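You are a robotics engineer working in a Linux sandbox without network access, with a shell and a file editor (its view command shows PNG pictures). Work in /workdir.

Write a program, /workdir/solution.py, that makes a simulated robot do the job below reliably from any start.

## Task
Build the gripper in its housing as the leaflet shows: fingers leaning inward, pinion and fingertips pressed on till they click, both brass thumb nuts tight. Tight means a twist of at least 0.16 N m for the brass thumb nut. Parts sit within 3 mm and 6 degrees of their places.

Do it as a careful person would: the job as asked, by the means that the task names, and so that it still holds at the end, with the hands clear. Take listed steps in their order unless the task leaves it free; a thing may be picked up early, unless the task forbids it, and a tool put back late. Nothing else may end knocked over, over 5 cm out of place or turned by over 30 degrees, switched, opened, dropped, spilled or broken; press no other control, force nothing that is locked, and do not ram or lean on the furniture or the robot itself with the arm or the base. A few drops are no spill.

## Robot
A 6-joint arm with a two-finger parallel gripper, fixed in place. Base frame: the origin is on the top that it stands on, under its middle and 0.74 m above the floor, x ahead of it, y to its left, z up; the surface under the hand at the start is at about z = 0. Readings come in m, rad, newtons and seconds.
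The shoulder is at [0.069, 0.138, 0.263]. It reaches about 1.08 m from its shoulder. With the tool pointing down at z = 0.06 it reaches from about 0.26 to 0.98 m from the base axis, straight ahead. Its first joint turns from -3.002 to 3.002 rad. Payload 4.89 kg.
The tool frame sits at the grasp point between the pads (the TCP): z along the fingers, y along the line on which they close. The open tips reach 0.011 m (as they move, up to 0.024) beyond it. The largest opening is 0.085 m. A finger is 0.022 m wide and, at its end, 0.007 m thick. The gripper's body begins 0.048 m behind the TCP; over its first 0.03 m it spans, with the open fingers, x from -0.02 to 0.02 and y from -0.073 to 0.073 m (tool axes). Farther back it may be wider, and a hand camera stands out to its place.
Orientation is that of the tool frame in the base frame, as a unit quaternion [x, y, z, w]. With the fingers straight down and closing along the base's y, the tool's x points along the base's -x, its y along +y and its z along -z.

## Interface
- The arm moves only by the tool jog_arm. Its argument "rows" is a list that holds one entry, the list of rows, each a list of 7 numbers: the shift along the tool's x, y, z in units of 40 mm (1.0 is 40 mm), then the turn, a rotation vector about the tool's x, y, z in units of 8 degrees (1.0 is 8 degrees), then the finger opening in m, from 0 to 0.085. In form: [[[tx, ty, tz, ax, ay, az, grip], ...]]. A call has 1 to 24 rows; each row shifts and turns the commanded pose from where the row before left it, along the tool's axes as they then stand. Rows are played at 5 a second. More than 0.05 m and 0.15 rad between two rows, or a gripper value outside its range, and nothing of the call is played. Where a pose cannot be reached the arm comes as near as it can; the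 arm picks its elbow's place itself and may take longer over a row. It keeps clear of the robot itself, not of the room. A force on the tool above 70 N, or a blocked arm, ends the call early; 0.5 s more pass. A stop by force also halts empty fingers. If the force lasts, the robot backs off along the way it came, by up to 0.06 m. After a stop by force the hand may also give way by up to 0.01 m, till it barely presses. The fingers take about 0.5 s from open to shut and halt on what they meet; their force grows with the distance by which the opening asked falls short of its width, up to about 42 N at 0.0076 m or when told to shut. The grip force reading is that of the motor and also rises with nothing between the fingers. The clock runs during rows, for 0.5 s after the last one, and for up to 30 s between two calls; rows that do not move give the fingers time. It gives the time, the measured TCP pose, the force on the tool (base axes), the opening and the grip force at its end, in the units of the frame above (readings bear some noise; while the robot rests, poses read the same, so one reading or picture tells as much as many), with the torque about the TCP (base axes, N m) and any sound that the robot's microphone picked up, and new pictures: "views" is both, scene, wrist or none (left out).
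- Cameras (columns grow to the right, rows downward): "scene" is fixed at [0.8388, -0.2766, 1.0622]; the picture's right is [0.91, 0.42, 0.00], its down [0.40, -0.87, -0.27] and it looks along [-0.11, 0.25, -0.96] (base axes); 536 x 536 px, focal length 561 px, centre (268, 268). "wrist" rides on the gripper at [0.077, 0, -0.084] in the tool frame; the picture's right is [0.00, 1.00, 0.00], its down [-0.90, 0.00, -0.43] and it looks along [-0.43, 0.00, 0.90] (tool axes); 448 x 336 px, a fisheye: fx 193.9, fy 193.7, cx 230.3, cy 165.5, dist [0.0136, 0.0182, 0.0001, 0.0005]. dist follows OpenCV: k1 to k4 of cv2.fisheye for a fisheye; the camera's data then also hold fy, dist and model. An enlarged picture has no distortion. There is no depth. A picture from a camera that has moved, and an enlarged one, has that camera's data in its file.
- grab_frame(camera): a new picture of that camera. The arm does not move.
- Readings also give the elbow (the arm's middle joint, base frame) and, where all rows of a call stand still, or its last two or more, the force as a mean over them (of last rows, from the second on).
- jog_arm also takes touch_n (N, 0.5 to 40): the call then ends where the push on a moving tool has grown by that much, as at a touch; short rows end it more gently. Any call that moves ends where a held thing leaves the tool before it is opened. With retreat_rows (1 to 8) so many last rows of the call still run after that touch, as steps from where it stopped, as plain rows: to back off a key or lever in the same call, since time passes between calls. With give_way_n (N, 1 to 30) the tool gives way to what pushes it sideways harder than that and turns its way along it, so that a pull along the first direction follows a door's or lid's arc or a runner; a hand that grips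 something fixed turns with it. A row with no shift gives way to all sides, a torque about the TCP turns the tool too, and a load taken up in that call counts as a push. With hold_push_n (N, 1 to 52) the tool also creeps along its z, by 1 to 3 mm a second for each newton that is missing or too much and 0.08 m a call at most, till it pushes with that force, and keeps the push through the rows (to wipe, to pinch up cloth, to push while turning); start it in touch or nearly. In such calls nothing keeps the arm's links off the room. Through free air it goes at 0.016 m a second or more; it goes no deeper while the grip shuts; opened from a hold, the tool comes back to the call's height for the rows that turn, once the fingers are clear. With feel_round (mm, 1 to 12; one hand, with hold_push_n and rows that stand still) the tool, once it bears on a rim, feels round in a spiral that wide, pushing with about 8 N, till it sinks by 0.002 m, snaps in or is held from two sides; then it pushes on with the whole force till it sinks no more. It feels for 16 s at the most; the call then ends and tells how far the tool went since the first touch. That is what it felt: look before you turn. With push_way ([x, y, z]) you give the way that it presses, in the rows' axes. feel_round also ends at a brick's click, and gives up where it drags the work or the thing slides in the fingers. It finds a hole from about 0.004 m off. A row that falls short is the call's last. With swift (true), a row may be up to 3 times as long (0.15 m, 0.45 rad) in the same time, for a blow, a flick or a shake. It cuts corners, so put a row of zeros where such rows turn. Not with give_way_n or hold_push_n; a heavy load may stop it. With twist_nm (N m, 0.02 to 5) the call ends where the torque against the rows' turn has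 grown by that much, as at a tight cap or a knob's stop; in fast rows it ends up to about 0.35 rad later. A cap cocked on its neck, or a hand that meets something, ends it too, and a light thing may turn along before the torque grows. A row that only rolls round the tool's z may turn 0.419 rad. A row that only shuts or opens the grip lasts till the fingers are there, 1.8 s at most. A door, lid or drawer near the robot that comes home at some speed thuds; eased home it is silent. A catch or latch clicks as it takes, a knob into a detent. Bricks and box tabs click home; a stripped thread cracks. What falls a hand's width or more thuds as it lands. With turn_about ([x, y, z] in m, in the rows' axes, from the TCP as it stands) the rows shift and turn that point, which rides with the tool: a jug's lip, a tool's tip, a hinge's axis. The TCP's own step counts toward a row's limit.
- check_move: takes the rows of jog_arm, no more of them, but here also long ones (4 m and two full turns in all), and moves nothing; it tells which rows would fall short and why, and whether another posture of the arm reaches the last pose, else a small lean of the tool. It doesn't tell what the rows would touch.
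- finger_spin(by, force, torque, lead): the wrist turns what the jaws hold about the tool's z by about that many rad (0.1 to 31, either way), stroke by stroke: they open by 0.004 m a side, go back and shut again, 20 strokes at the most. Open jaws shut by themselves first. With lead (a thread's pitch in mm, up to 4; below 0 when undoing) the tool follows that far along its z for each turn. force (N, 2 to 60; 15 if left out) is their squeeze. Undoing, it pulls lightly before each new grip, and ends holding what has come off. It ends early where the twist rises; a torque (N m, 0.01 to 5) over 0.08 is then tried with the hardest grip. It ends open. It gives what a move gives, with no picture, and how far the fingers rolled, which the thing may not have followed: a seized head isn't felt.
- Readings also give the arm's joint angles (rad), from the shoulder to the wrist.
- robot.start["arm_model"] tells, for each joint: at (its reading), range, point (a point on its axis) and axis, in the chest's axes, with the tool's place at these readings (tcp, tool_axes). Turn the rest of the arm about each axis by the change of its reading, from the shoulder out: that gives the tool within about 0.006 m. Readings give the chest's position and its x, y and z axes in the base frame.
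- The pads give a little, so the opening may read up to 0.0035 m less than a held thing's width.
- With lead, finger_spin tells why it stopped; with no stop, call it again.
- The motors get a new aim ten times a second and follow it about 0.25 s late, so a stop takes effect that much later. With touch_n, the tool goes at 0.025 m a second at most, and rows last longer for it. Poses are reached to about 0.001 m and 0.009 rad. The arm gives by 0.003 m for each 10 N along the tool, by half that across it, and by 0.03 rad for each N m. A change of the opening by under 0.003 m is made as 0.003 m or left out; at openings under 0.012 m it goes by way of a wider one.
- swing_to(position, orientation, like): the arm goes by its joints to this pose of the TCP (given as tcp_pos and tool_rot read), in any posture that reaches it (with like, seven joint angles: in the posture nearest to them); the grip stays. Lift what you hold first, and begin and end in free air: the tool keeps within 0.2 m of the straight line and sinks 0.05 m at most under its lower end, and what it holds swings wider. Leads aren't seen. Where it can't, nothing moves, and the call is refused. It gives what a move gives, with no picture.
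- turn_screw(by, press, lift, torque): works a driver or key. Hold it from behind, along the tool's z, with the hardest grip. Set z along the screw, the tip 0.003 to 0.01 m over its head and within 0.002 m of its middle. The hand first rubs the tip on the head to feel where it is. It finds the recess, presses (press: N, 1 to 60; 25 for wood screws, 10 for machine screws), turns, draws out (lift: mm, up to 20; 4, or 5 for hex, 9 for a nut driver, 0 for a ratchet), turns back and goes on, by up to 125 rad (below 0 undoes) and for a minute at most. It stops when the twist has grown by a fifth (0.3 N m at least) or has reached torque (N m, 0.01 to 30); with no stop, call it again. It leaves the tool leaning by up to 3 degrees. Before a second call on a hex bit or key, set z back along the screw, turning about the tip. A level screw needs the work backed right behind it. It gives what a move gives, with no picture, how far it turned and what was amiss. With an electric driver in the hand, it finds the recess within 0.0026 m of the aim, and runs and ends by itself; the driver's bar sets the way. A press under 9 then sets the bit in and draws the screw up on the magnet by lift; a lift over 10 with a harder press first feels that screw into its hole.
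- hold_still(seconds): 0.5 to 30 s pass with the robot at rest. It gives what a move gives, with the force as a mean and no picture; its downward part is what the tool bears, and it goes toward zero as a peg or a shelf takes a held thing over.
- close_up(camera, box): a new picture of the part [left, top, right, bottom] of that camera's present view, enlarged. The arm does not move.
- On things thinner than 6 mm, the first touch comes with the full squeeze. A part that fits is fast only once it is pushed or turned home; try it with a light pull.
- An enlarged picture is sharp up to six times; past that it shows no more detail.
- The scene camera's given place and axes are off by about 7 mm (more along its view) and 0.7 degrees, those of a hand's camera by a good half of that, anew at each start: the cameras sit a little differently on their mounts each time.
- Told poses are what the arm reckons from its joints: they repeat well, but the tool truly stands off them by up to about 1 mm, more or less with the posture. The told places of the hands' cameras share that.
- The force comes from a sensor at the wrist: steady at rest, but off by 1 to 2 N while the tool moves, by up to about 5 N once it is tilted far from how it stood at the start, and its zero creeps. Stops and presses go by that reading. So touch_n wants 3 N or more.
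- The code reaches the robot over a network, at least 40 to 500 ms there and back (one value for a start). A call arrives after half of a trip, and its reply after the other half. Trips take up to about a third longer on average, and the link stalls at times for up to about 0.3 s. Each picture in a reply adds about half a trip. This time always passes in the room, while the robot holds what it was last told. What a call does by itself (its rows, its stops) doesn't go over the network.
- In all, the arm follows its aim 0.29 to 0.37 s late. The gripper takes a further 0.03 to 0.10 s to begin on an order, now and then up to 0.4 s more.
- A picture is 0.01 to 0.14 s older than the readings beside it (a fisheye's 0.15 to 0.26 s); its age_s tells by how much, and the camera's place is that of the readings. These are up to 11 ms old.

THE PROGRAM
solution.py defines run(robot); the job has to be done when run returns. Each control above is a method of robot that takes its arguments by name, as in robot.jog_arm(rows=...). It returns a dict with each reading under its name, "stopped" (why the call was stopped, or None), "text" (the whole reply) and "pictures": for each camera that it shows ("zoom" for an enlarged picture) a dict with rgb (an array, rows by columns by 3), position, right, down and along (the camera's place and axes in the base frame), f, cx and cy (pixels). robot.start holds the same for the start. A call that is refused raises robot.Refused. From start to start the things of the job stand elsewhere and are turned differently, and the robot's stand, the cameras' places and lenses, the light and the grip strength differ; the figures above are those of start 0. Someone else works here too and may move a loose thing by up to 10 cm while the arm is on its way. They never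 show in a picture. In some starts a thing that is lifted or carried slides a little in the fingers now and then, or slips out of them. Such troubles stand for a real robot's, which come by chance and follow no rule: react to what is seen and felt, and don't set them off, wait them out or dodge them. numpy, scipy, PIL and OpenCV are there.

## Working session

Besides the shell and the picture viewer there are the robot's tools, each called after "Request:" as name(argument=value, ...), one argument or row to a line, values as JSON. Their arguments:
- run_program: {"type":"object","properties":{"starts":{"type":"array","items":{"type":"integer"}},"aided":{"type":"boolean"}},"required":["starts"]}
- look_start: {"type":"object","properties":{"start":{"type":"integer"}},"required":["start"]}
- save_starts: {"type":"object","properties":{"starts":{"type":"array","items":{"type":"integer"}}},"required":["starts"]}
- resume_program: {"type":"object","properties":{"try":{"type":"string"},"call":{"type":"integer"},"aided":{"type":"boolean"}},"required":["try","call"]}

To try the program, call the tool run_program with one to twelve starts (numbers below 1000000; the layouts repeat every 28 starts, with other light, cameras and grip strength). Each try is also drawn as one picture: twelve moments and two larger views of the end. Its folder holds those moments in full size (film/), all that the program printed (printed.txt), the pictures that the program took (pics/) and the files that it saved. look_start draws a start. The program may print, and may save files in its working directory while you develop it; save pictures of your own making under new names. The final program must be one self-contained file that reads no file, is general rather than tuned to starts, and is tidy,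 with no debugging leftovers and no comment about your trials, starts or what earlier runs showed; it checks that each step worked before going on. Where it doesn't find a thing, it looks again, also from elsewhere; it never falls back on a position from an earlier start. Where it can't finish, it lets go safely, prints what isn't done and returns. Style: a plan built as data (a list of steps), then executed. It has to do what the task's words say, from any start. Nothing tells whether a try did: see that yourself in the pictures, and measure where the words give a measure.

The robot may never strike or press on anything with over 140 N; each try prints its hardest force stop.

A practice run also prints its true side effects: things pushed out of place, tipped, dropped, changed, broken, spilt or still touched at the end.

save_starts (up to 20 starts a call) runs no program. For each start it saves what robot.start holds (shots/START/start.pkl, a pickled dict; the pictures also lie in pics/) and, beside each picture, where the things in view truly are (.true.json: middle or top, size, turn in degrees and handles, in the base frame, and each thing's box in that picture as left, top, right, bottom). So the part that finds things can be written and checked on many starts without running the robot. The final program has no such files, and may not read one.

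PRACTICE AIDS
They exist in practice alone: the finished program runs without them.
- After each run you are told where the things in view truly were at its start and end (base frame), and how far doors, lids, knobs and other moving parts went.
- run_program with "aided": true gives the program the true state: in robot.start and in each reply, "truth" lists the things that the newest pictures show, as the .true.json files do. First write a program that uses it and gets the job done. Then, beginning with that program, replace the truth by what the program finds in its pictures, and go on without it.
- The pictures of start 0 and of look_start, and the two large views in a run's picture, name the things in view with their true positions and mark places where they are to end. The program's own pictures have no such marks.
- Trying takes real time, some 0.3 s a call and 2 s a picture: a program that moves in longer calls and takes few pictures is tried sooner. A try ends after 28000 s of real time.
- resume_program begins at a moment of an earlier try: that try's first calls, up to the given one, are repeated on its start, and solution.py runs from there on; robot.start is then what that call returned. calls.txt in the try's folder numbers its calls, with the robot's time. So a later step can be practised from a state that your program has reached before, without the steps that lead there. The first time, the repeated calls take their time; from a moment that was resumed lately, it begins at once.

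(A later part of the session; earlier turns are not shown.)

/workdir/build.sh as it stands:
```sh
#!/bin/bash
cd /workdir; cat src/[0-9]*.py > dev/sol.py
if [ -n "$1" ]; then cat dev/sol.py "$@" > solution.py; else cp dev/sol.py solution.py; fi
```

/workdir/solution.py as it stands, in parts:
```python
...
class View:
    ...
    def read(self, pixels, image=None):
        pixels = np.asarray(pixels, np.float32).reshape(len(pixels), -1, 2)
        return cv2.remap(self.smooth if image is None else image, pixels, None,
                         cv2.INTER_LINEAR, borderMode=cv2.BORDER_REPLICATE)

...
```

```bash
cd /workdir && cat src/50_arm.py src/60_room.py src/65_grips.py
```

```text
# ---------------------------------------------------------------- the arm and its cameras

class Arm:
    """Moves the tool, works the fingers and takes pictures.

    `aim` is the pose that the arm was told, `tool` the pose that it has.
    """

    def __init__(self, robot):
        self.robot = robot
        self.lens = robot.start["pictures"]["wrist"]
        self.opening = min(WIDEST, robot.start["finger_gap"])
        self.note(robot.start)
        self.aim = self.tool
        self.told_mount = inv(self.tool) @ camera_pose(self.lens)
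        self.mount_error = np.eye(4)
        self.pictures = 1
        self.clicked = False

    @property
    def mount(self):
        return self.told_mount @ self.mount_error

    def note(self, reply):
        self.tool = frame(reply["tcp_pos"], Rotation.from_quat(reply["tool_rot"]).as_rotvec())
        self.gap = reply["finger_gap"]
        self.force = np.array(reply["force"])

    def call(self, control, **arguments):
        try:
            reply = getattr(self.robot, control)(**arguments)
        except self.robot.Refused as refusal:
            raise Trouble(f"{control} was refused: {refusal}") from None
        self.note(reply)
        self.clicked |= any(sound in str(reply.get("heard")) for sound in ("snap", "click"))
        return reply

    def follow(self, poses, rest=0, **guards):
        """Aim at the poses in turn and rest for some rows; tells why it stopped early, if it did."""
        aims = [self.aim, *poses]
        steps = [inv(a) @ b for a, b in zip(aims, poses)] + rest * [np.eye(4)]
        rows = [np.r_[step[:3, 3] / 0.04, turn_of(step) / (8 * DEG), self.opening].tolist() for step in steps]
        stopped = None
        while rows and not stopped:
            stopped = self.call("jog_arm", rows=[rows[:24]], **guards)["stopped"]
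            del rows[:24]
        distance, angle = apart(aims[-1], self.tool)
        self.aim = self.tool if stopped or distance > 2.5 * MM or angle > 1.2 * DEG else aims[-1]
        return stopped

    def move(self, *tools, rest=0, step=0.035, **guards):
        """Go straight through some poses nearby, allowing for how far the tool stands off its aim."""
        aims = [self.aim, *(tool @ inv(self.tool) @ self.aim for tool in tools)]
        return self.follow([pose for a, b in zip(aims, aims[1:]) for pose in line(a, b, step)], rest, **guards)

    def rise(self, height, **options):
        return self.move(raised(self.tool, height), **options)

    def set_fingers(self, opening):
        self.opening = float(np.clip(opening, 0, WIDEST))
        self.follow([], rest=3)

    def scene_view(self):
        picture = self.robot.grab_frame(camera="scene")["pictures"]["scene"]
        return View(picture["rgb"], camera_pose(picture), picture["f"], (picture["cx"], picture["cy"]))

    def wrist_view(self, point, radius):
        """An enlarged picture of the ball round a point, from where the hand stands."""
        lens, size = self.lens, np.array(self.lens["rgb"].shape[1::-1])
        local = apply(inv(self.tool @ self.mount), point)
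        off_axis = np.arctan2(norm(local[:2]), local[2])
        bent = off_axis * np.polyval([*lens["dist"][::-1], 1], off_axis ** 2)
        half = np.clip(lens["f"] * np.arctan(radius / norm(local)), size[0] / 12, size[1] / 2.4)
        centre = np.clip((lens["cx"], lens["cy"]) + lens["f"] * bent * unit(local[:2]), half, size - half)
        window = np.r_[centre - half, centre + half].round().astype(int).tolist()
        picture = self.robot.close_up(camera="wrist", box=window)["pictures"]["zoom"]
        self.steady_by(camera_pose(picture))
        return View(picture["rgb"], self.tool @ self.mount, picture["f"], (picture["cx"], picture["cy"]),
                    [(hand_solid(round(self.gap / MM), camera=False), self.tool)])

    def steady_by(self, camera):
        """The camera's told place is steadier than the tool's, so take the tool's from it."""
        self.pictures += 1
        self.told_mount = part_way(self.told_mount, inv(self.tool) @ camera, 1 / self.pictures)
        self.tool = camera @ inv(self.told_mount)


# ---------------------------------------------------------------- keeping clear

HOVER = 0.05        # the hand waits this high over a part
CRUISE = 0.075      # on long ways it passes over the tallest part, wherever that may be


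class Room:
    """The bench and the bodies (shape, pose) on it, for telling where the arm may go."""

    def __init__(self, housing, bodies):
        self.table = housing[2, 3]
        self.backward = unit(housing[:3, 1] * (1, 1, 0))
        # A robot that stands close to the wall may come as near to it as its own shoulder must.
        self.wall = max(self.backward @ housing[:3, 3] + WALL,
                        self.backward @ SHOULDER + UPPER_ARM_SIDESTEP + LINK_RADII[0] + MM)
        bodies = [*bodies, (NEXT_KIT, housing), (STAND, np.eye(4))]
        self.points = np.vstack([apply(pose, shape.cloud) for shape, pose in bodies])
        self.tree = KDTree(self.points)

    def gap_to(self, solid, pose, doubt=0.0):
        """The free space round a solid, up to 3 cm, less the doubt for each metre behind its origin."""
        near = self.tree.query_ball_point(apply(pose, solid.middle), solid.radius + 0.03)
        local = apply(inv(pose), self.points[near])
        local = local[((local > solid.corners.min(0) - 0.04) & (local < solid.corners.max(0) + 0.04)).all(1)]
        return np.min(solid.distance(local) - doubt * np.maximum(-local[:, 2], 0), initial=0.03)

    def height_of(self, solid, pose, doubt=0.0):
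        heights = apply(pose, solid.corners)[:, 2] - doubt * np.maximum(-solid.corners[:, 2], 0)
        return heights.min() - self.table

    def wall_gap(self, tool):
        links = arm_points(tool)
        if links is None:
            return -1.0
        hand = apply(tool, hand_solid(round(WIDEST / MM)).corners)
        return self.wall - max((links @ self.backward + LINK_RADII).max(), (hand @ self.backward).max() + 0.01)

    def clearance(self, tool, opening, load=None, least_wall_gap=0.0):
        """The least free space round the arm, the hand and its load; below zero where it cannot go."""
        if self.wall_gap(tool) < least_wall_gap:
            return -1.0
        links, hand = arm_points(tool), hand_solid(round(opening / MM))
        links_free = np.minimum(self.tree.query(links, distance_upper_bound=0.1)[0], links[:, 2] - self.table)
        gaps = [(links_free - LINK_RADII).min() - 0.01, self.gap_to(hand, tool, 0.06), self.height_of(hand, tool, 0.06)]
        if load:
            gaps += [gap(load.kind.shape, tool @ load.pose) for gap in (self.gap_to, self.height_of)]
        return min(gaps)

    def clear_down_to(self, tool, openings):
        """The least free space round the hand as it comes straight down to this pose."""
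        least = np.inf
        for height, opening in product((0, HOVER, HOVER / 2), openings):
            least = min(least, self.clearance(raised(tool, height), opening))
            if least < 0:
                break
        return least

    def plain_route(self, start, goal, opening, load):
        """The lowest clear way up, across and down, as poses; None where there is none."""
        wall_gap = np.clip(self.wall_gap(start), -0.03, 0)

        def clear(poses, needed):
            return all(self.clearance(pose, opening, load, wall_gap) >= needed for pose in poses)

        at_ends = min(self.clearance(end, opening, load, wall_gap) for end in (start, goal))
        least = np.clip(at_ends - MM, -5 * MM, 15 * MM)
        lowest = max(start[2, 3], goal[2, 3])
        if apart(start, goal)[0] > 0.08:
            hanging = apply(start @ load.pose, load.kind.shape.corners)[:, 2].min() if load else start[2, 3] - 0.025
            lowest = max(lowest, self.table + CRUISE + start[2, 3] - hanging)
        for across, height in product(sorted({15 * MM, least})[::-1], np.arange(lowest, max(lowest, 0.4) + 0.01, 0.02)):
            corners = [start, *(within_reach(raised(end, height - end[2, 3])) for end in (start, goal)), goal]
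            legs = [line(a, b) if max(apart(a, b)) > 1e-4 else [] for a, b in zip(corners, corners[1:])]
            if clear(legs[1], across) and clear(legs[0] + legs[2], least):
                return [pose for leg in legs for pose in leg + leg[-1:]]
        return None

    def route(self, start, goal, opening, load=None):
        """A clear way, if need be by first stretching the arm out ahead."""
        poses = self.plain_route(start, goal, opening, load)
        if poses is not None:
            return poses
        elbow_axis, _ = wrist_axes(start[:3, 3], start[:3, 2])
        ahead = 0.5 * cross(elbow_axis, EZ) + SIDESTEP * elbow_axis + 0.08 * EZ
        for turn in sorted(np.arange(-40, 41, 2) * DEG, key=abs):
            via = rolled(SHOULDER + apply(spin(turn), ahead), -EZ, roll_of(start))
            first = self.plain_route(start, via, opening, load)
            second = first and self.plain_route(via, goal, opening, load)
            if second:
                return first + second
        return None


def within_reach(tool):
    """The pose, drawn in toward the shoulder as far as the arm needs."""
    inward = unit((SHOULDER - tool[:3, 3]) * (1, 1, 0))
    nearer = (frame(shift * inward) @ tool for shift in np.arange(0, 0.2, 0.01))
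    return next((pose for pose in nearer if arm_points(pose) is not None), tool)


# ---------------------------------------------------------------- choosing grips

BITES = np.array([6, 4.5, 2.5, 1, -0.5, -2]) * MM     # how far past a grip's centre the fingers may end
TILTS = np.array([0, 15, -15, 25, -25, 35, -35, 45, -45, 55, -55]) * DEG
STAGES = [(x, y, 0) for x in np.arange(-0.33, 0.34, 0.03) for y in np.arange(-0.3, 0.04, 0.03)]
LEAST_GAP = 1.2 * MM


@dataclass
class Grip:
    """A way to hold a part; the hold is the part's pose in the tool frame."""

    hold: np.ndarray
    width: float
    wide: float     # the opening with which the hand comes down over the part
    cost: float

    def tool_for(self, pose):
        return pose @ inv(self.hold)

    @property
    def loose(self):
        return self.width + 5 * MM


def grips_on(thing, room, direct=False):
    """The grips with which the hand can take a part from where it lies."""
    kind = thing.kind
    places = [*kind.grips] if direct else [*kind.grips, *kind.spare_grips]
    twins = kind.twins[:kind.fold // 2 or 1:kind.fold // 32 + 1]
    for (rank, (centre, axis, width)), twin in product(enumerate(places), twins):
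        pose, width = thing.pose @ twin, width * MM
        closing, centre = pose[:3, :3] @ axis, apply(pose, np.multiply(centre, MM))
        if abs(closing[2]) > 0.3:
            continue
        for tilt, side in product(TILTS[:1] if direct else TILTS, (closing, -closing)):
            along = apply(frame(turn=tilt * closing), unit(closing * closing[2] - EZ))
            at_centre = axes_frame(cross(side, along), side, along, centre - finger_reach(width) * along)
            if arm_points(at_centre) is None:
                continue
            cost = 0.3 * rank + abs(tilt) + 0.04 * roll_of(at_centre) ** 2
            for spare, bite in product((11 * MM, 6 * MM), BITES[:3] if direct else BITES):
                hold = inv(at_centre @ frame(bite * EZ)) @ thing.pose
                grip = Grip(hold, width, width + spare, cost - (0.05 * bite + 0.1 * spare) / MM)
                if can_take(thing, grip, room):
                    yield grip
                    if not direct:
                        break


def can_take(thing, grip, room):
    tool, hand = grip.tool_for(thing.pose), hand_solid(round(grip.loose / MM))
    if room.height_of(hand_solid(round(grip.width / MM)), tool) < 1.5 * MM:
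        return False
    if room.clear_down_to(tool, [grip.wide]) < LEAST_GAP:
        return False
    return all(hand.distance(apply(inv(raised(tool, height)) @ thing.pose, thing.kind.shape.cloud)).min() > MM
               for height in (0, 0.01, 0.025))


def elbow_room(room, tool, opening):
    """A reward for free space round the hand."""
    return min(room.gap_to(hand_solid(round(opening / MM)), tool), 8 * MM) / (8 * MM)


def best_seat(kind, grip, seat, room):
    """(Cost, pose) for the best of the like poses in which this grip can put the part on its seat."""
    options = []
    for twin in kind.twins[::kind.fold // 32 + 1]:
        tool = grip.tool_for(seat @ twin)
        if tool[2, 2] < -0.98 and room.clear_down_to(tool, [grip.loose]) > LEAST_GAP / 2:
            options.append((0.04 * roll_of(tool) ** 2 - elbow_room(room, tool, grip.loose), seat @ twin))
    return min(options, key=lambda option: option[0], default=None)


def direct_grip(thing, seat, room):
    """The best grip from straight above that takes a part from where it lies to its seat, or None."""
    if not thing.upright:
        return None
    options = []
    for grip in sorted(grips_on(thing, room, direct=True), key=lambda grip: grip.cost):
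        seating = best_seat(thing.kind, grip, seat, room)
        if seating:
            options.append((grip.cost + seating[0] - elbow_room(room, grip.tool_for(thing.pose), grip.wide), grip))
        if len(options) == 6:
            break
    return min(options, key=lambda option: option[0], default=(0, None))[1]


def free_spots(room, housing, near, radius):
    """A few spots on the table with room round them, in easy reach and near a point."""
    spots = apply(housing, STAGES)
    free = np.min([room.tree.query(spots + height * EZ)[0] for height in (0.01, 0.06)], axis=0) - radius
    reach = norm((spots - SHOULDER)[:, :2], axis=1)
    costs = norm(spots - near, axis=1) + 2 * np.maximum(abs(reach - 0.62), 0.12) - 5 * np.minimum(free, 0.07)
    costs[free < 0.015] = np.inf
    chosen = []
    while len(chosen) < 5 and np.isfinite(costs.min()):
        chosen.append(spots[costs.argmin()])
        costs[norm(spots - chosen[-1], axis=1) < 0.07] = np.inf
    return chosen


def standing_for(kind, grip):
    """The pose at the origin, as near to upright as may be, in which this grip can set a part down."""
    poses = np.array(kind.rests)[:, None] @ kind.twins
    tools = grip.tool_for(poses)
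    lowest = (tools[..., 2, :3] @ hand_solid(round(grip.width / MM)).corners.T).min(-1) + tools[..., 2, 3]
    usable = (abs(tools[..., 2, 1]) < 0.1) & (tools[..., 2, 2] < -np.cos(TILTS.max() + 3 * DEG)) & (lowest > 1.4 * MM)
    merit = np.where(usable, poses[..., 2, 2].round(1) - 0.01 * tools[..., 2, 2], -9)
    return poses[np.unravel_index(merit.argmax(), merit.shape)]


def is_handy(thing, seat, room):
    """Whether a part can go from there to its seat or, if it lies, be turned nearer to upright."""
    if thing.upright:
        return direct_grip(thing, seat, room) is not None
    return any(standing_for(thing.kind, grip)[2, 2] > thing.pose[2, 2] + 0.15 for grip in grips_on(thing, room))


def places_for(kind, grip, spots, room):
    """The poses on these spots in which this grip can set a part down; the easiest come first."""
    standing = standing_for(kind, grip)
    for spot in spots:
        poses = [frame(spot, yaw * EZ) @ standing for yaw in np.arange(0, 360, 20) * DEG]
        tools = [grip.tool_for(pose) for pose in poses]
        costs = [0.1 * roll_of(tool) ** 2 - tool[:3, 2] @ unit((spot - SHOULDER) * (1, 1, 0)) for tool in tools]
        for i in np.argsort(costs):
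            if room.clear_down_to(tools[i], [grip.width, grip.wide]) > LEAST_GAP:
                yield poses[i]


def relay(thing, seat, room, housing):
    """A (grip, pose) that takes a part to a better place on the table, upright if it can be."""
    kind = thing.kind
    spots = free_spots(room, housing, thing.middle, kind.shape.radius)

    def cost(grip):
        standing = standing_for(kind, grip)
        steepest = max(tilt_of(grip.tool_for(pose)) for pose in (thing.pose, standing))
        return grip.cost + 2 * steepest - 5 * standing[2, 2] - elbow_room(room, grip.tool_for(thing.pose), grip.wide)

    for grip in sorted(grips_on(thing, room), key=cost):
        for pose in places_for(kind, grip, spots, room):
            if is_handy(Thing(kind, pose), seat, room):
                return grip, pose
    raise Trouble(f"the hand cannot get at the {kind.name}")
```

```bash
cd /workdir && cat src/70_bench.py src/75_plan.py src/90_run.py
```

```text
# ---------------------------------------------------------------- the bench

SIGHT = unit(np.array([-0.2, 0, 1]))    # a line of sight past the fingers, in the tool frame
LEANS = [0, 0.2, *(size * 1j ** quarter for size in (0.4, 0.7) for quarter in np.arange(0, 4, 0.5))]
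SURVEY = [(way * x, y, 0) for way, y in ((1, -0.05), (-1, 0.13), (1, -0.23)) for x in np.linspace(-0.33, 0.33, 5)]


FAINT, CLEAR = 0.3, 0.5                 # the support for a part that may be there, and for one that is
SOUGHT = (FINGER, TIP, PINION, NUT, ROLLER, SERVO, RACK, COVER)


def overlap(a, b):
    inside = a.kind.shape.distance(apply(inv(a.pose) @ b.pose, b.kind.shape.cloud))
    return inside.min() < -1.5 * MM or norm(a.middle - b.middle) < 0.01


class Bench:
    """What is known of the things on the bench, and the ways to look at them."""

    def __init__(self, arm):
        self.arm = arm
        self.housing = self.leaflet = self.held = None
        self.loose, self.fitted = [], []
        self.fallen = set()     # the kinds of which a part may lie any way up

    @property
    def table(self):
        return self.housing.pose[2, 3]

    def fixed_bodies(self):
        return [thing.body for thing in (self.housing, self.leaflet, *self.fitted)]

    def bodies(self, but=None):
        return self.fixed_bodies() + [thing.body for thing in self.loose if thing is not but]

    def room(self, but=None):
        return Room(self.housing.pose, self.bodies(but))

    def travel(self, goal):
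        arm = self.arm
        poses = self.room().route(arm.aim, goal, max(arm.gap, arm.opening), self.held)
        if poses is None:
            raise Trouble("there is no clear way for the arm")
        stopped = arm.follow(poses, rest=2)
        if stopped:
            raise Trouble(f"the arm stopped on its way: {stopped}")

    def sighting(self, point, distance, lean, roll):
        """The tool's pose that has the camera at this distance from the point.

        The lean is a complex number: radians away from the shoulder, and to the left.
        """
        outward = unit((point - SHOULDER) * (1, 1, 0))
        along = -frame(turn=np.imag(lean) * outward + np.real(lean) * cross(outward, EZ))[:3, 2]
        tool = frame(point)
        for _ in range(3):
            tool = rolled(tool[:3, 3], along, roll)
            tool[:3, 3] = point - tool[:3, :3] @ (distance * SIGHT + self.arm.mount[:3, 3])
        return tool

    def face(self, points, distance, but=None):
        """Take the camera to where it sees these points best."""
        arm, room, bodies, middle = self.arm, self.room(), self.bodies(but), points.mean(0)
        now = roll_of(arm.tool)

        def cost(tool):
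            eye = apply(tool, arm.mount[:3, 3])
            return (np.arccos(unit(eye - middle)[2]) + 0.3 * tilt_of(tool) + 0.06 * abs(roll_of(tool) - now)
                    + 2 * hidden(eye, points, bodies).mean())

        tools = [self.sighting(middle, distance, lean, roll) for lean in LEANS for roll in np.linspace(-2.8, 2.8, 9)]
        tools = [tool for tool in tools if arm_points(tool) is not None]
        for tool in sorted(tools, key=cost):
            if room.clearance(tool, arm.gap, self.held) > 0.015:
                return self.travel(tool)
        raise Trouble("the camera cannot get to look there")

    def look(self, points, distance, radius, but=None):
        self.face(points, distance, but)
        return self.arm.wrist_view(points.mean(0), radius)

    def get_to_know(self):
        self.arm.opening = WIDEST
        self.find_fixtures()
        self.calibrate()
        self.survey()

    def find_fixtures(self):
        """Find the housing and the leaflet behind it; if they do not show, lift the hand and use its camera too."""
        arm = self.arm
        for attempt in range(5):
            if attempt % 2:
                arm.rise(0.06, rest=2)
            view = arm.wrist_view(np.array([0.7, 0, 0]), 0.4) if attempt in (2, 4) else arm.scene_view()
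            self.housing = find_housing(view)
            if self.housing.support >= 0.4:
                facing = [spin(turn_of(self.housing.pose)[2]) @ LEAFLET.rests[0]]
                self.leaflet = match(view, LEAFLET, apply(self.housing.pose, (0, 0.24, 0)), 0.1, facing, 25 * DEG)
                return
        raise Trouble("the housing is not to be seen")

    def calibrate(self):
        """Look at the housing from all round, to learn its true pose and that of the hand's camera."""
        arm, housing, room = self.arm, self.housing, self.room()
        leaflet = inv(housing.pose) @ self.leaflet.pose
        views = []
        for lean, roll in ((0, -2.4), (0.4, -1.6), (0, -0.8), (-0.3, 0), (0, 0.8), (0.4, 1.6), (0, 2.4)):
            middle = apply(housing.pose, (0, 0, 0.07))
            tool = self.sighting(middle, 0.24, lean, roll)
            if room.clearance(tool, arm.gap) < 0.015:
                continue
            self.travel(tool)
            views.append(arm.wrist_view(middle, 0.09))
            if len(views) == 1:
                housing.pose = match(views[0], HOUSING, middle * (1, 1, 0), 0.03, HOUSING.rests[:1]).pose
        housing.pose, arm.mount_error = fit_housing_and_mount(views, housing.pose)
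        self.leaflet.pose = housing.pose @ leaflet

    def notice(self, view):
        """Bring the list of loose parts up to date with a picture."""
        view = view.among(self.fixed_bodies())
        for thing in list(self.loose):
            shape = thing.kind.shape
            if view.shows(apply(thing.pose, shape.cloud)).mean() > 0.9:
                thing.pose = fit_pose(shape, [view], thing.pose, ON_TABLE, 3 * MM)
                thing.support = likeness(view, thing.kind, thing.pose)
                if thing.support < FAINT:
                    self.loose.remove(thing)
        view = view.among([thing.body for thing in self.loose if thing.support >= CLEAR])
        for kind in SOUGHT:
            rests = kind.rests if kind in self.fallen else kind.rests[:kind.usual]
            for spot in spots_for(view, kind, self.table):
                x, y, _ = apply(inv(self.housing.pose), spot)
                if -0.53 < x < 0.47 and abs(y) < WALL:
                    thing = match(view, kind, spot, 0.005 + 0.4 * kind.shape.radius, rests)
                    if self.enter(thing) and thing.support >= CLEAR:
                        view = view.among([thing.body])

    def enter(self, thing):
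        """Add a part to the loose ones, unless something likelier has its place."""
        if thing.support < FAINT or overlap(self.housing, thing):
            return False
        rivals = [other for other in self.loose if overlap(thing, other)]
        if any(other.support > thing.support for other in rivals):
            return False
        self.loose = [other for other in self.loose if other not in rivals] + [thing]
        return True

    def survey(self, shift=(0, 0, 0), until=None):
        """Look over the table round the housing, if wanted only till a part of some kind is seen."""
        for spot in SURVEY:
            with suppress(Trouble):
                self.notice(self.look(apply(self.housing.pose, [np.add(spot, shift)]), 0.27, 0.135))
            if any(thing.kind is until and thing.support >= CLEAR for thing in self.loose):
                return

    def inspect(self, guess):
        """Look closely at a part and its neighbours; gives the part as it really lies (or None), and the picture."""
        kind, radius = guess.kind, guess.kind.shape.radius
        self.notice(self.look(apply(guess.pose, kind.shape.skin[::8]), 0.2, 0.11, but=guess))
        guess = min((thing for thing in self.loose if thing.kind is kind and norm(thing.middle - guess.middle) < 0.03),
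                    key=lambda thing: norm(thing.middle - guess.middle), default=guess)
        self.loose = [thing for thing in self.loose if thing is not guess]
        sure = [thing.body for thing in self.loose if thing.support >= CLEAR and not overlap(thing, guess)]
        view = self.arm.wrist_view(guess.middle, radius + 0.015).among(self.fixed_bodies() + sure)
        thing = match(view, kind, np.r_[guess.middle[:2], self.table], 0.004 + 0.2 * radius, kind.rests)
        if thing.support < CLEAR:
            return None, view
        self.loose = [other for other in self.loose if not overlap(thing, other)] + [thing]
        return thing, view

    def find(self, kind):
        """A loose part of this kind and a close picture of it."""
        for shift in (None, (0, 0, 0), (-0.1, 0.08, 0), (0.08, -0.06, 0)):
            if shift:
                self.survey(shift, until=kind)
                self.fallen.add(kind)
            for _ in range(5):
                guesses = [thing for thing in self.loose if thing.kind is kind]
                if guesses:
                    thing, view = self.inspect(max(guesses, key=lambda thing: thing.support))
                    if thing:
                        return thing, view
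        raise Trouble(f"no {kind.name} is to be seen")


# ---------------------------------------------------------------- the plan

@dataclass
class Step:
    """One part to put in. Places are in millimetres and degrees, in the housing's frame."""

    name: str
    kind: Kind
    at: tuple
    yaw: float
    depth: float                    # how high over its place it can first meet something
    fixing: str = "lay"             # lay, click or screw
    rests: float = 0                # how high over its place it rests until it is fixed
    meets: str = None               # the earlier step whose part it has to line up with
    meets_at: tuple = (0, 0, 0)     # and where, in its own frame


PLAN = [
    Step("servo", SERVO, (0, 0, 32), 0, 14.2),
    Step("pinion", PINION, (0, 0, 70), 0, 6, "click", 1.3, "servo"),
    Step("first rack", RACK, (-53, 0, 69.6), 0, 10, meets="pinion", meets_at=(53, -18, 0)),
    Step("second rack", RACK, (53, 0, 69.6), 180, 10, meets="pinion", meets_at=(53, -18, 0)),
    Step("cover plate", COVER, (0, 0, 79.5), 0, 12.5),
    Step("first thumb nut", NUT, (0, 45.9, 84.3), 0, 7.7, "screw", 5.4),
    Step("second thumb nut", NUT, (0, -45.9, 84.3), 0, 7.7, "screw", 5.4),
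    Step("first finger", FINGER, (-53, 0, 77.4), 0, 24.5, meets="first rack"),
    Step("second finger", FINGER, (53, 0, 77.4), 180, 24.5, meets="second rack"),
    Step("first fingertip", TIP, (-43, 0, 132.8), 0, 8.5, "click", 1.3, "first finger"),
    Step("second fingertip", TIP, (43, 0, 132.8), 0, 8.5, "click", 1.3, "second finger"),
]


# ---------------------------------------------------------------- the job

def persist(action, recover, attempts):
    """Do something, recovering from trouble between the attempts; the last trouble is passed on."""
    for attempts_left in reversed(range(attempts)):
        try:
            return action()
        except Trouble as trouble:
            print(f"Trouble: {trouble}.")
            recover()
            if not attempts_left:
                raise


def run(robot):
    bench = Bench(Arm(robot))
    builder = Builder(bench)
    try:
        persist(bench.get_to_know, lambda: None, 2)
        for step in PLAN:
            persist(lambda: builder.carry_out(step), lambda: persist(builder.hand.recover, lambda: None, 3), 6)
            print(f"The {step.name} is in.")
    except Trouble:
        print("Not done:", ", ".join(step.name for step in PLAN if step.name not in builder.done))
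    builder.hand.withdraw()
```

```bash
cd /workdir && cat src/80_work.py; cat dev/log.py resume.py
```

```text
# ---------------------------------------------------------------- handling the parts

SQUEEZE = 8 * MM    # the opening asked falls short of the width by this much
RIM = 0.0795        # the height of the housing's walls
PITCH = 1 * MM      # of the studs' thread
TIGHT = 0.25        # N m, well over the least that counts as tight

# How far a pose may be off in a fit: three shifts and three turns.
NEARLY_KNOWN = (MM, MM, MM, 0.1 * DEG, 0.1 * DEG, 0.3 * DEG)
ABOUT_TO_TAKE = (3 * MM, 3 * MM, 0.5 * MM, 1e-5, 1e-5, 5 * DEG)
JUST_TAKEN = (0.7 * MM, 0.2 * MM, 0.7 * MM, 0.03 * DEG, 0.05 * DEG, 0.2 * DEG)
SLID = (2 * MM, 0.2 * MM, 3 * MM, 0.03 * DEG, 3 * DEG, 0.2 * DEG)
PUT_IN = (2 * MM, 2 * MM, 2 * MM, 0.1 * DEG, 0.1 * DEG, 2 * DEG)
ASKEW = (4 * MM, 4 * MM, 4 * MM, 5 * DEG, 5 * DEG, 5 * DEG)


class Hand:
    """Takes parts, carries them and sets them down."""

    def __init__(self, bench):
        self.bench, self.arm = bench, bench.arm
        self.grip = None

    @property
    def carried(self):
        """The held part, with its pose in the base frame."""
        return Thing(self.bench.held.kind, self.arm.tool @ self.bench.held.pose)

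    def tool_for(self, pose):
        return pose @ inv(self.bench.held.pose)

    def is_holding(self):
        return -4 * MM < self.arm.gap - self.grip.width < 2.5 * MM

    def fetch(self, thing, view, seat):
        """Take a part so that it can go on its seat, first moving it to a better place if need be."""
        bench, kind = self.bench, thing.kind
        for _ in range(5):
            room = bench.room(but=thing)
            grip = direct_grip(thing, seat, room)
            if grip:
                return self.take(thing, grip, view)
            grip, pose = relay(thing, seat, room, bench.housing.pose)
            self.take(thing, grip, view)
            thing, view = bench.inspect(self.set_down(pose))
            if not thing:
                thing, view = bench.find(kind)
        raise Trouble(f"the {kind.name} does not come to lie handy")

    def take(self, thing, grip, top_view):
        bench, arm, kind = self.bench, self.arm, thing.kind
        arm.opening, self.grip = grip.wide, grip
        bench.travel(raised(grip.tool_for(thing.pose), HOVER))
        view = arm.wrist_view(thing.middle, kind.shape.radius + 0.012).among(bench.bodies(but=thing))
        pose = fit_pose(kind.shape, [top_view, view], thing.pose, ABOUT_TO_TAKE, 1.5 * MM)
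        if support(view, kind.shape, pose) < 0.35:
            raise Trouble(f"the {kind.name} is not where it was")
        if arm.move(grip.tool_for(pose), rest=1, touch_n=8):
            raise Trouble(f"the hand met something on its way to the {kind.name}")
        arm.set_fingers(max(0, grip.width - SQUEEZE))
        if not self.is_holding():
            raise Trouble(f"the fingers did not close on the {kind.name}")
        bench.loose.remove(thing)
        view = arm.wrist_view(thing.middle, kind.shape.radius + 0.008).among(bench.bodies())
        hold = grip.hold.copy()
        hold[[0, 2], 3] = (inv(arm.tool) @ pose)[[0, 2], 3]
        pose = fit_pose(kind.shape, [view], arm.tool @ hold, JUST_TAKEN, MM, arm.tool)
        bench.held = Thing(kind, inv(arm.tool) @ pose, support(view, kind.shape, pose))
        if arm.rise(HOVER):
            raise Trouble(f"the {kind.name} did not come up")

    def see_held(self):
        """Take a picture of the held part; if it has slid in the fingers, learn how it lies now."""
        arm, held, shape = self.arm, self.bench.held, self.bench.held.kind.shape
        if not self.is_holding():
            raise Trouble(f"the {held.kind.name} has left the fingers")
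        view = arm.wrist_view(self.carried.middle, shape.radius + 0.008).among(self.bench.fixed_bodies())
        known = self.carried.pose
        unmoved = support(view, shape, known)
        if unmoved < held.support - 0.08:
            starts = [arm.tool @ frame((x * MM, 0, z * MM)) @ held.pose for x, z in product((0, -3, 3), (0, 3, 6, -3))]
            poses = [fit_pose(shape, [view], start, SLID, 1.5 * MM, arm.tool) for start in starts]
            pose = max(poses, key=lambda pose: support(view, shape, pose) - 10 * apart(pose, known)[0])
            if support(view, shape, pose) - 10 * apart(pose, known)[0] > unmoved + 0.1:
                held.pose, held.support = inv(arm.tool) @ pose, support(view, shape, pose)
            elif unmoved < 0.25:
                raise Trouble(f"it is not clear how the {held.kind.name} lies in the fingers")

    def let_go(self, opening):
        """Open the fingers; gives the part as it was left."""
        thing = self.carried
        self.arm.set_fingers(opening)
        self.bench.held = None
        return thing

    def set_down(self, pose):
        """Set the held part on the table; gives it as a loose part."""
        bench, arm, kind = self.bench, self.arm, self.bench.held.kind
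        thing = Thing(kind, pose)
        bench.travel(self.tool_for(raised(pose, 0.03)))
        self.see_held()
        arm.move(self.tool_for(raised(pose, 8 * MM)), touch_n=5)
        arm.move(self.tool_for(raised(pose, -4 * MM)), step=2 * MM, touch_n=3)
        if self.carried.middle[2] - thing.middle[2] > 6 * MM:
            raise Trouble(f"something is in the way of the {kind.name}")
        self.let_go(self.grip.wide)
        bench.loose.append(thing)
        arm.rise(HOVER)
        return thing

    def put_aside(self):
        """Set the held part down on a free spot."""
        bench, kind, room = self.bench, self.bench.held.kind, self.bench.room()
        grip = replace(self.grip, hold=bench.held.pose)
        spots = free_spots(room, bench.housing.pose, self.carried.middle * (1, 1, 0), kind.shape.radius)
        pose = next(places_for(kind, grip, spots, room), None)
        if pose is None:
            raise Trouble(f"there is no place to set the {kind.name} down")
        self.set_down(pose)

    def recover(self):
        """After a mishap: get clear, and be rid of what is held, or note where it may have fallen."""
        bench, arm = self.bench, self.arm
        arm.follow([], rest=2)
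        if bench.held and not self.is_holding():
            kind, below = bench.held.kind, np.r_[self.carried.middle[:2], bench.table]
            bench.fallen.add(kind)
            bench.loose.append(Thing(kind, frame(below) @ kind.rests[0]))
            bench.held = None
        if not bench.held and self.grip:
            arm.set_fingers(max(arm.opening, self.grip.loose))
        if arm.tool[2, 3] < bench.table + 0.2:
            arm.move(within_reach(raised(arm.tool, HOVER)), touch_n=15)
        if bench.held:
            self.put_aside()

    def withdraw(self):
        """End with empty fingers, high over the work; what is still held is first lowered till it bears."""
        arm = self.arm
        with suppress(Trouble):
            if self.bench.held:
                arm.rise(self.bench.table - arm.tool[2, 3], touch_n=4)
                self.let_go(self.grip.wide)
            arm.move(within_reach(raised(arm.tool, max(0, 0.3 - arm.tool[2, 3]))))


class Builder:
    """Carries out the steps of the plan."""

    def __init__(self, bench):
        self.bench, self.arm, self.hand = bench, bench.arm, Hand(bench)
        self.done = {}          # for each step: where its part was meant to go, and the part
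        self.misplaced = None   # a part that lies wrongly in the housing, and a picture of it

    def carry_out(self, step):
        bench, hand = self.bench, self.hand
        seat = self.seat_for(step)
        found, self.misplaced = self.misplaced or bench.find(step.kind), None
        hand.fetch(*found, seat)
        _, seat = best_seat(step.kind, hand.grip, seat, bench.room())
        self.arm.clicked = False
        seen = self.enter(step, seat)
        fixed = {"lay": lambda _: True, "click": self.press, "screw": self.screw}[step.fixing](seen)
        thing = hand.let_go(max(self.arm.gap, hand.grip.loose))
        thing.pose = seat @ inv(seen) @ thing.pose if step.fixing != "screw" else seat
        self.confirm(step, thing, seat, fixed)

    def seat_for(self, step):
        """The part's place in the housing, shifted as far as the part that it meets lies off its own."""
        seat = self.bench.housing.pose @ frame(np.multiply(step.at, MM), step.yaw * DEG * EZ)
        if step.meets:
            meant, other = self.done[step.meets]
            point = apply(seat, np.multiply(step.meets_at, MM))
            seat = frame((apply(other.pose @ inv(meant), point) - point) * (1, 1, 0)) @ seat
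        return seat

    def housing_shift(self, view, thing):
        """How far the housing seems to be off its known pose in a picture that also shows this part."""
        housing = self.bench.housing.pose
        view = view.among([other.body for other in (*self.bench.fitted, thing)])
        return fit_pose(HOUSING.shape, [view], housing, NEARLY_KNOWN, 1.5 * MM) @ inv(housing)

    def housing_view(self):
        return self.arm.wrist_view(apply(self.bench.housing.pose, (0, 0, 0.07)), 0.085)

    def height_over(self, seat):
        return self.hand.carried.pose[2, 3] - seat[2, 3]

    def line_up(self, step, seat):
        """Bring the held part to just over its seat; gives the seat as the camera sees it from there."""
        bench, arm, hand, corners = self.bench, self.arm, self.hand, step.kind.shape.corners
        bench.travel(hand.tool_for(raised(seat, max(step.depth * MM, bench.table + RIM - seat[2, 3]) + 0.018)))
        for tries in range(5):
            hand.see_held()
            if tries < 2:
                seen = self.housing_shift(self.housing_view(), hand.carried) @ seat
            goal = raised(seen, (step.depth + 3) * MM)
            off = apply(hand.carried.pose, corners) - apply(goal, corners)
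            if tries and norm(off[:, :2], axis=1).max() < (0.35 + 0.1 * tries) * MM:
                break
            tool = part_way(arm.tool, hand.tool_for(goal), 0.7 if tries and abs(off).max() < 1.5 * MM else 1)
            above = raised(tool, max(4 * MM, off[:, 2].mean()))
            if arm.move(above, above, tool, rest=2, touch_n=5):
                raise Trouble(f"the {step.name} met something over its place")
        return seen

    def enter(self, step, seat):
        """Lower the held part till it rests in its place, feeling round if it bears on a rim."""
        arm, hand = self.arm, self.hand
        caught = (step.rests + min(2.5, (step.depth - step.rests) / 2)) * MM
        for width in (2, 3.5):
            seen = self.line_up(step, seat)
            arm.move(hand.tool_for(raised(seen, -4 * MM)), step=3 * MM, touch_n=5)
            if self.height_over(seen) > caught:
                arm.follow([], rest=3, hold_push_n=12, feel_round=width)
            if not hand.is_holding():
                raise Trouble(f"the {step.name} has left the fingers")
            if self.height_over(seen) < caught or arm.clicked:
                return seen
            arm.rise(0.012)
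        raise Trouble(f"the {step.name} does not go in")

    def press(self, seat):
        """Push the held part harder and harder till it clicks or the fingers slide on it."""
        arm = self.arm
        for force in (10, 14, 18, 22, 26):
            if arm.clicked or self.height_over(seat) < -1.2 * MM:
                break
            arm.follow([], rest=3, hold_push_n=force)
        arm.follow([], rest=3, hold_push_n=2)
        return arm.clicked

    def press_from_above(self, thing):
        """Push on top of a part with shut fingers till it clicks."""
        arm, shape = self.arm, thing.kind.shape
        top = apply(thing.pose, shape.corners[:, 2].max() * EZ)
        tool = rolled(top + finger_reach(0) * EZ, -EZ, roll_of(arm.tool))
        arm.opening = 0
        self.bench.travel(raised(tool, 0.02))
        arm.move(raised(tool, -4 * MM), step=3 * MM, touch_n=4)
        for force in (15, 25, 35):
            if not arm.clicked:
                arm.follow([], rest=3, hold_push_n=force)
        return arm.clicked

    def screw(self, seat):
        """Turn the nut between the fingers down its stud; tells whether it came tight."""
        arm = self.arm
        for _ in range(6):
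            turns = (self.height_over(seat) + 1.2 * MM) / PITCH
            by, torque = (min(31, 2 * np.pi * turns), TIGHT) if turns > 0.3 else (2, 0.8 * TIGHT)
            stopped = arm.call("finger_spin", by=by, force=20, torque=torque, lead=PITCH / MM)["stopped"]
            arm.aim, arm.opening = arm.tool, arm.gap
            if stopped or turns <= 0.3:
                return "twist" in str(stopped)
        return False

    def screw_on(self, thing, seat):
        """Go back to a nut that is on its stud, and turn it further."""
        bench, arm, hand = self.bench, self.arm, self.hand
        tool = rolled(hand.grip.tool_for(thing.pose)[:3, 3], -EZ, 0)
        arm.opening = hand.grip.wide
        bench.travel(raised(tool, 0.025))
        if arm.move(tool, touch_n=8):
            return False
        bench.held = Thing(thing.kind, inv(arm.tool) @ thing.pose)
        try:
            return self.screw(seat)
        finally:
            bench.held = None

    def measure(self, thing):
        """Draw back from a part in the housing and look at it from two sides; gives the picture from above."""
        bench, arm, shape = self.bench, self.arm, thing.kind.shape
        arm.rise(0.03, rest=2)
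        bench.loose.append(thing)
        views = []
        for from_above in (False, True):
            if from_above:
                bench.face(apply(thing.pose, shape.skin[::8]), 0.17, but=thing)
            shift = self.housing_shift(self.housing_view(), thing)
            views.append(arm.wrist_view(thing.middle, shape.radius + 0.01).moved(inv(shift)).among(bench.fixed_bodies()))
        bench.loose.remove(thing)

        def borne_out(pose):
            return np.mean([support(view, shape, pose) for view in views])

        poses = [fit_pose(shape, views, raised(thing.pose, up * MM), PUT_IN, 1.5 * MM) for up in (0, 3)]
        if max(map(borne_out, poses)) < 0.45:
            poses += [fit_pose(shape, views, raised(thing.pose, up * MM), ASKEW, 5 * MM) for up in (0, 5, 10)]
        thing.pose = max(poses, key=borne_out)
        thing.support = borne_out(thing.pose)
        return views[-1]

    def confirm(self, step, thing, seat, fixed):
        """Check that the part sits in its place and is fixed; where only the fixing lacks, see to that."""
        bench = self.bench
        for tries_left in (2, 1, 0):
            view = self.measure(thing)
            if thing.support < 0.3:
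                bench.fallen.add(step.kind)
                raise Trouble(f"the {step.name} is not to be seen in the housing")
            off = inv(seat) @ thing.pose
            turned = tilt_of(off) if step.kind.fold > 2 else norm(turn_of(off))
            in_line = norm(off[:2, 3]) < 2.2 * MM and turned < 4 * DEG
            if in_line and fixed and off[2, 3] < 2 * MM:
                bench.fitted.append(thing)
                self.done[step.name] = seat, thing
                return
            if not in_line or off[2, 3] > (step.rests + 2) * MM or not tries_left:
                break
            bench.loose.append(thing)
            try:
                fixed = self.screw_on(thing, seat) if step.fixing == "screw" else self.press_from_above(thing)
            finally:
                bench.loose.remove(thing)
        bench.loose.append(thing)
        self.misplaced = thing, view
        raise Trouble(f"the {step.name} does not sit right")




# ---- dev logging
import pickle, time, base64
np.set_printoptions(precision=2, suppress=True, linewidth=170)
LOG, CHECK, TAG = [], {}, ['']
ALLK = {k.name: k for k in (*SOUGHT, HOUSING, LEAFLET)}
class Counted:
    def __init__(self, robot, n=0):
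        self.r, self.n, self.start, self.Refused, self.t = robot, n, robot.start, robot.Refused, 0
    def __getattr__(self, name):
        def f(**k):
            self.n += 1
            r = getattr(self.r, name)(**k)
            self.t = r.get('time_s', self.t); self.last = r
            if name not in ('jog_arm', 'close_up', 'grab_frame') or r['stopped'] or r.get('heard') or 'hold_push_n' in k or VERBOSE[0]:
                extra = {a: b for a, b in r.items() if a not in ('stopped', 'text', 'pictures', 'time_s', 'tcp_pos', 'tool_rot', 'force', 'torque', 'finger_gap', 'grasp_force', 'joint angles', 'elbow', 'chest position', 'chest axes', 'truth') and not a.startswith(('joints allow', 'stopped in'))}
                if name != 'close_up': print(f'   #{self.n} {name}', {a: b for a, b in k.items() if a != 'rows'}, '|', str(r['stopped']).split('; the commanded')[0], '|', extra, 'z %.1f' % (r['tcp_pos'][2] * 1000), 'F', r['force'], 'gap %.1f' % (r['finger_gap'] * 1000))
            return r
        return f
VERBOSE = [False]
_wv = Arm.wrist_view
def _logged(self, point, radius):
    import sys
    v = _wv(self, point, radius)
    f = sys._getframe(1); tag = f.f_code.co_name + '<' + f.f_back.f_code.co_name.replace('g', '', f.f_back.f_code.co_name == 'g')
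    LOG.append(dict(rgb=v.rgb, camera=v.camera, focal=v.focal, centre=v.centre + 0.5, tool=self.tool, gap=self.gap, t=self.robot.t, n=self.robot.n, tag=tag, step=TAG[0]))
    return v
Arm.wrist_view = _logged
def six(p): return np.r_[p[:3, 3] / MM, turn_of(p) / DEG]
def pack(t): return t and (t.kind.name, t.pose, t.support)
def unpack(t): return t and Thing(ALLK[t[0]], t[1], t[2])
def checkpoint(w, name):
    b, a = w.bench, w.arm
    CHECK[name] = pickle.dumps(dict(n=a.robot.n, housing=pack(b.housing), leaflet=pack(b.leaflet), held=pack(b.held), loose=[pack(t) for t in b.loose],
        seats={k: (s, pack(t)) for k, (s, t) in w.done.items()}, fallen=[k.name for k in b.fallen], grip=w.hand.grip and vars(w.hand.grip),
        arm={k: v for k, v in vars(a).items() if k not in ('robot', 'lens')}, lens={**a.lens, 'rgb': np.zeros((336, 448, 0))}))
    print(f'== {name} call {a.robot.n} t {a.robot.t} cpu {time.process_time():.0f}')
def restore(robot, blob):
    c = pickle.loads(base64.b64decode(blob))
    a = Arm.__new__(Arm); vars(a).update(c['arm']); a.robot = Counted(robot, c['n']); a.lens = c['lens']
    b = Bench(a); w = Builder(b)
    b.housing, b.leaflet, b.held, b.loose = unpack(c['housing']), unpack(c['leaflet']), unpack(c['held']), [unpack(t) for t in c['loose']]
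    w.done = {k: (s, unpack(t)) for k, (s, t) in c['seats'].items()}; b.fitted = [t for _, t in w.done.values()]
    b.fallen = {ALLK[k] for k in c['fallen']}; w.hand.grip = c['grip'] and Grip(**c['grip'])
    return w
def dump(**k):
    pickle.dump(dict(views=LOG, check=CHECK, **k), open('log.pkl', 'wb'))
def after(cls, name):
    def deco(f):
        orig = getattr(cls, name)
        def g(self, *a, **k):
            pre = self.bench.held.pose if name == 'see_held' else None
            r = orig(self, *a, **k); f(self, r, *a, **({'pre': pre} if name == 'see_held' else {})); return r
        setattr(cls, name, g)
    return deco
@after(Hand, 'see_held')
def _(self, r, pre):
    h = self.bench.held; LOG[-1].update(kind=h.kind.name, before=pre, after=h.pose)
    if h.pose is not pre: print('   SLID', np.r_[(h.pose - pre)[:3, 3] / MM, turn_of(h.pose @ inv(pre)) / DEG], 'q %.2f gap %.1f' % (h.support, self.arm.gap / MM), 'pic', len(LOG) - 1)
@after(Hand, 'take')
def _(self, r, thing, grip, view):
    h = self.bench.held; LOG[-1].update(kind=h.kind.name, before=grip.hold, after=h.pose)
    print('   took w%.0f tilt %.0f' % (grip.width / MM, tilt_of(self.arm.tool) / DEG), np.r_[(h.pose - grip.hold)[:3, 3] / MM, turn_of(h.pose @ inv(grip.hold)) / DEG], 'q %.2f gap %.1f' % (h.support, self.arm.gap / MM), 'pic', len(LOG) - 1)
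@after(Builder, 'line_up')
def _(self, seen, step, seat): print('   lined', six(inv(seen) @ self.hand.carried.pose), 'seen', six(inv(seat) @ seen)[:3], 'pic', len(LOG) - 1)
@after(Builder, 'enter')
def _(self, seen, step, seat): self.seat = seat; print('   entered', six(inv(seen) @ self.hand.carried.pose))
@after(Builder, 'press')
def _(self, r, seen): print('   pressed', r, six(inv(seen) @ self.hand.carried.pose)[:3])
@after(Builder, 'screw')
def _(self, r, seen): print('   screwed', r, '%.1f' % (self.height_over(seen) / MM))
@after(Builder, 'measure')
def _(self, r, t): LOG[-1].update(found=pack(t)); print('   measured', six(inv(self.seat) @ t.pose), 'q %.2f' % t.support, 'pic', len(LOG) - 1)
@after(Bench, 'inspect')
def _(self, r, guess):
    t = r[0]; LOG[-1].update(found=pack(t))
    print('   inspect', guess.kind.name, 'q %.2f' % guess.support, '->', t and '%.2f %s up %.2f' % (t.support, (t.middle / MM).round(), t.pose[2, 2]), 'pic', len(LOG) - 1)
def show_loose(b):
    print('loose:', '; '.join('%s %.2f (%.0f %.0f)' % (t.kind.name[-5:], t.support, *t.middle[:2] / MM) for t in b.loose if t.kind is not ROLLER))
@after(Bench, 'calibrate')
def _(self, r): print('housing', six(self.housing.pose), 'mount', six(self.arm.mount_error))
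_co = Builder.carry_out
def _carry(self, step):
    if step.name in self.done: return
    TAG[0] = step.name
    if not CHECK: show_loose(self.bench)
    if step.name not in CHECK: checkpoint(self, step.name)
    return _co(self, step)
Builder.carry_out = _carry
_run, _B = run, Builder
def run(robot):
    import sys, io, traceback
    g = globals(); keep = []; out, buf = sys.stdout, io.StringIO(); sys.stdout = buf
    try:
        if 'BLOB' in g:
            w = restore(robot, BLOB); keep.append(w); w.bench.get_to_know = lambda: None
            g['Arm'], g['Bench'], g['Builder'] = (lambda r: w.arm), (lambda a: w.bench), (lambda b: w)
            _run(robot)
        else:
            g['Builder'] = lambda b: keep.append(_B(b)) or keep[0]
            _run(Counted(robot))
    except Exception: print('CRASH', traceback.format_exc()[-900:])
    finally:
        sys.stdout = out; open('full.txt', 'w').write(buf.getvalue())
        print('\n'.join(l for l in buf.getvalue().split('\n') if not l.startswith(('   ', '==', 'The ', 'loose', 'housing')) or 'SLID' in l)[-1200:], 'done', len(keep[0].done))
        b = keep[0].bench
        dump(H=b.housing and b.housing.pose, L=b.leaflet and b.leaflet.pose, E=b.arm.mount_error)
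import sys,pickle,base64
d=pickle.load(open(f'/workdir/runs/{sys.argv[1]}/log.pkl','rb')); c=d['check'][sys.argv[2]]
open('/workdir/dev/blob.py','w').write('BLOB = %r\n'%base64.b64encode(c).decode())
print('resume',sys.argv[1],'call',pickle.loads(c)['n'])
```

```bash
cd /workdir && cat runs/022_start21/full.txt | head -20; python3 resume.py 022_start21 servo && ./build.sh dev/blob.py dev/log.py && python3 -c "import ast;ast.parse(open('solution.py').read())"; tail -3 runs/022_start21/calls.txt
```

```text
housing [230.58 690.33   0.64   0.15  -0.02 -90.35] mount [-0.96 -6.04  3.88 -0.4   0.04 -0.15]
loose: inger 0.80 (121 765); servo 0.75 (54 710); ertip 0.78 (181 608); b nut 0.67 (154 657); rack 0.75 (343 647); plate 0.78 (224 530); inger 0.80 (128 560); inion 0.66 (29 557); inger 0.35 (300 259); rack 0.81 (338 377); plate 0.38 (423 223); ertip 0.71 (366 791); servo 0.35 (273 740); servo 0.32 (415 882); b nut 0.76 (-16 459)
== servo call 46 t 124.8 cpu 34
   inspect servo q 0.71 -> 0.66 [ 54. 711.  23.] up 1.00 pic 23
   took w40 tilt 0 [-0.26 -0.03  1.08 -0.    0.    0.13] q 0.81 gap 40.0 pic 25
CRASH recover, lambda: None, 3), 6)
    ~~~~~~~^^^^^^^^^^^^^^^^^^^^^^^^^^^^^^^^^^^^^^^^^^^^^^^^^^^^^^^^^^^^^^^^^^^^^^^^^^^^^^^^^^^^^^^^^^^^
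  File "solution.py", line 1692, in persist
    return action()
  File "solution.py", line 1706, in <lambda>
    persist(lambda: builder.carry_out(step), lambda: persist(builder.hand.recover, lambda: None, 3), 6)
                    ~~~~~~~~~~~~~~~~~^^^^^^
  File "solution.py", line 1799, in _carry
    return _co(self, step)
  File "solution.py", line 1497, in carry_out
    seen = self.enter(step, seat)
  File "solution.py", line 1764, in g
    r = orig(self, *a, **k); f(self, r, *a, **({'pre': pre} if name == 'see_held' else {})); return r
  File "solution.py", line 1545, in enter
    caught = (step.rests + min(2.5, (step.depth - step.rests) / 2)) * MM
resume 022_start21 call 46
53 146.3 s jog_arm
54 146.7 s close_up
55 148.6 s jog_arm
```

Request:
resume_program(
  try="022_start21",
  call=46,
)

```text
start 21: the program ran to its end; ended at 1130 s after 328 calls; force stops 1, the hardest at 70 N; side effects: none; picture: runs/023_start21/film.png
truly, at the start (base frame, m): servo middle [0.054, 0.711, 0.022], turned -69.0 degrees; toothed rack middle [0.337, 0.377, 0.016], turned 40.0 degrees; gripper finger middle [0.12, 0.766, 0.032], turned -142.0 degrees; toothed rack middle [0.343, 0.647, 0.016], turned 99.0 degrees; gripper finger middle [0.127, 0.56, 0.032], turned -63.0 degrees; cover plate middle [0.224, 0.53, 0.009], turned -117.0 degrees; pinion middle [0.029, 0.557, 0.005], turned -48.0 degrees; fingertip middle [0.18, 0.608, 0.008], turned -83.0 degrees; fingertip middle [0.366, 0.791, 0.008], turned -133.0 degrees; brass thumb nut middle [-0.017, 0.459, 0.007], turned 36.0 degrees; brass thumb nut middle [0.155, 0.658, 0.007], turned -5.0 degrees; roller middle [0.14, 0.33, 0.008], turned -90.0 degrees; roller middle [0.185, 0.307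, 0.008], turned -90.0 degrees; roller middle [0.14, 0.285, 0.008], turned -90.0 degrees; roller middle [0.185, 0.262, 0.008], turned -90.0 degrees; lobed disc middle [0.28, 0.25, 0.01], turned -78.0 degrees
truly, at the end (base frame, m): servo middle [0.23, 0.68, 0.054], turned -91.0 degrees; toothed rack middle [0.22, 0.71, 0.086], turned -91.0 degrees; gripper finger middle [0.231, 0.74, 0.11], turned -91.0 degrees; toothed rack middle [0.241, 0.671, 0.086], turned 90.0 degrees; gripper finger middle [0.23, 0.642, 0.11], turned 90.0 degrees; cover plate middle [0.23, 0.69, 0.089], turned -90.0 degrees; fingertip middle [0.18, 0.608, 0.008], turned -83.0 degrees; fingertip middle [0.366, 0.791, 0.008], turned -133.0 degrees; brass thumb nut middle [0.184, 0.69, 0.091], turned -16.0 degrees; brass thumb nut middle [0.276, 0.69, 0.091], turned 16.0 degrees; roller middle [0.14, 0.33, 0.008], turned -90.0 degrees; leaflet middle [0.507, 0.686, 0.133], turned -87.0 degrees; roller middle [0.185, 0.307, 0.008], turned -90.0 degrees; roller middle [0.14, 0.285, 0.008], turned -90.0 degrees
Trouble: the hand met something on its way to the fingertip.
Trouble: the hand met something on its way to the fingertip.
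Trouble: the arm stopped on its way: stopped in row 15: the force on the tool passed its limit at 70 N (the readings are from after the stop); the commanded pose is now the measured one.
Trouble: the hand met something on its way to the fingertip.
Trouble: the hand met something on its way to the fingertip.
Trouble: the hand met something on its way to the fingertip.
Not done: first fingertip, second fingertip
 done 9
```

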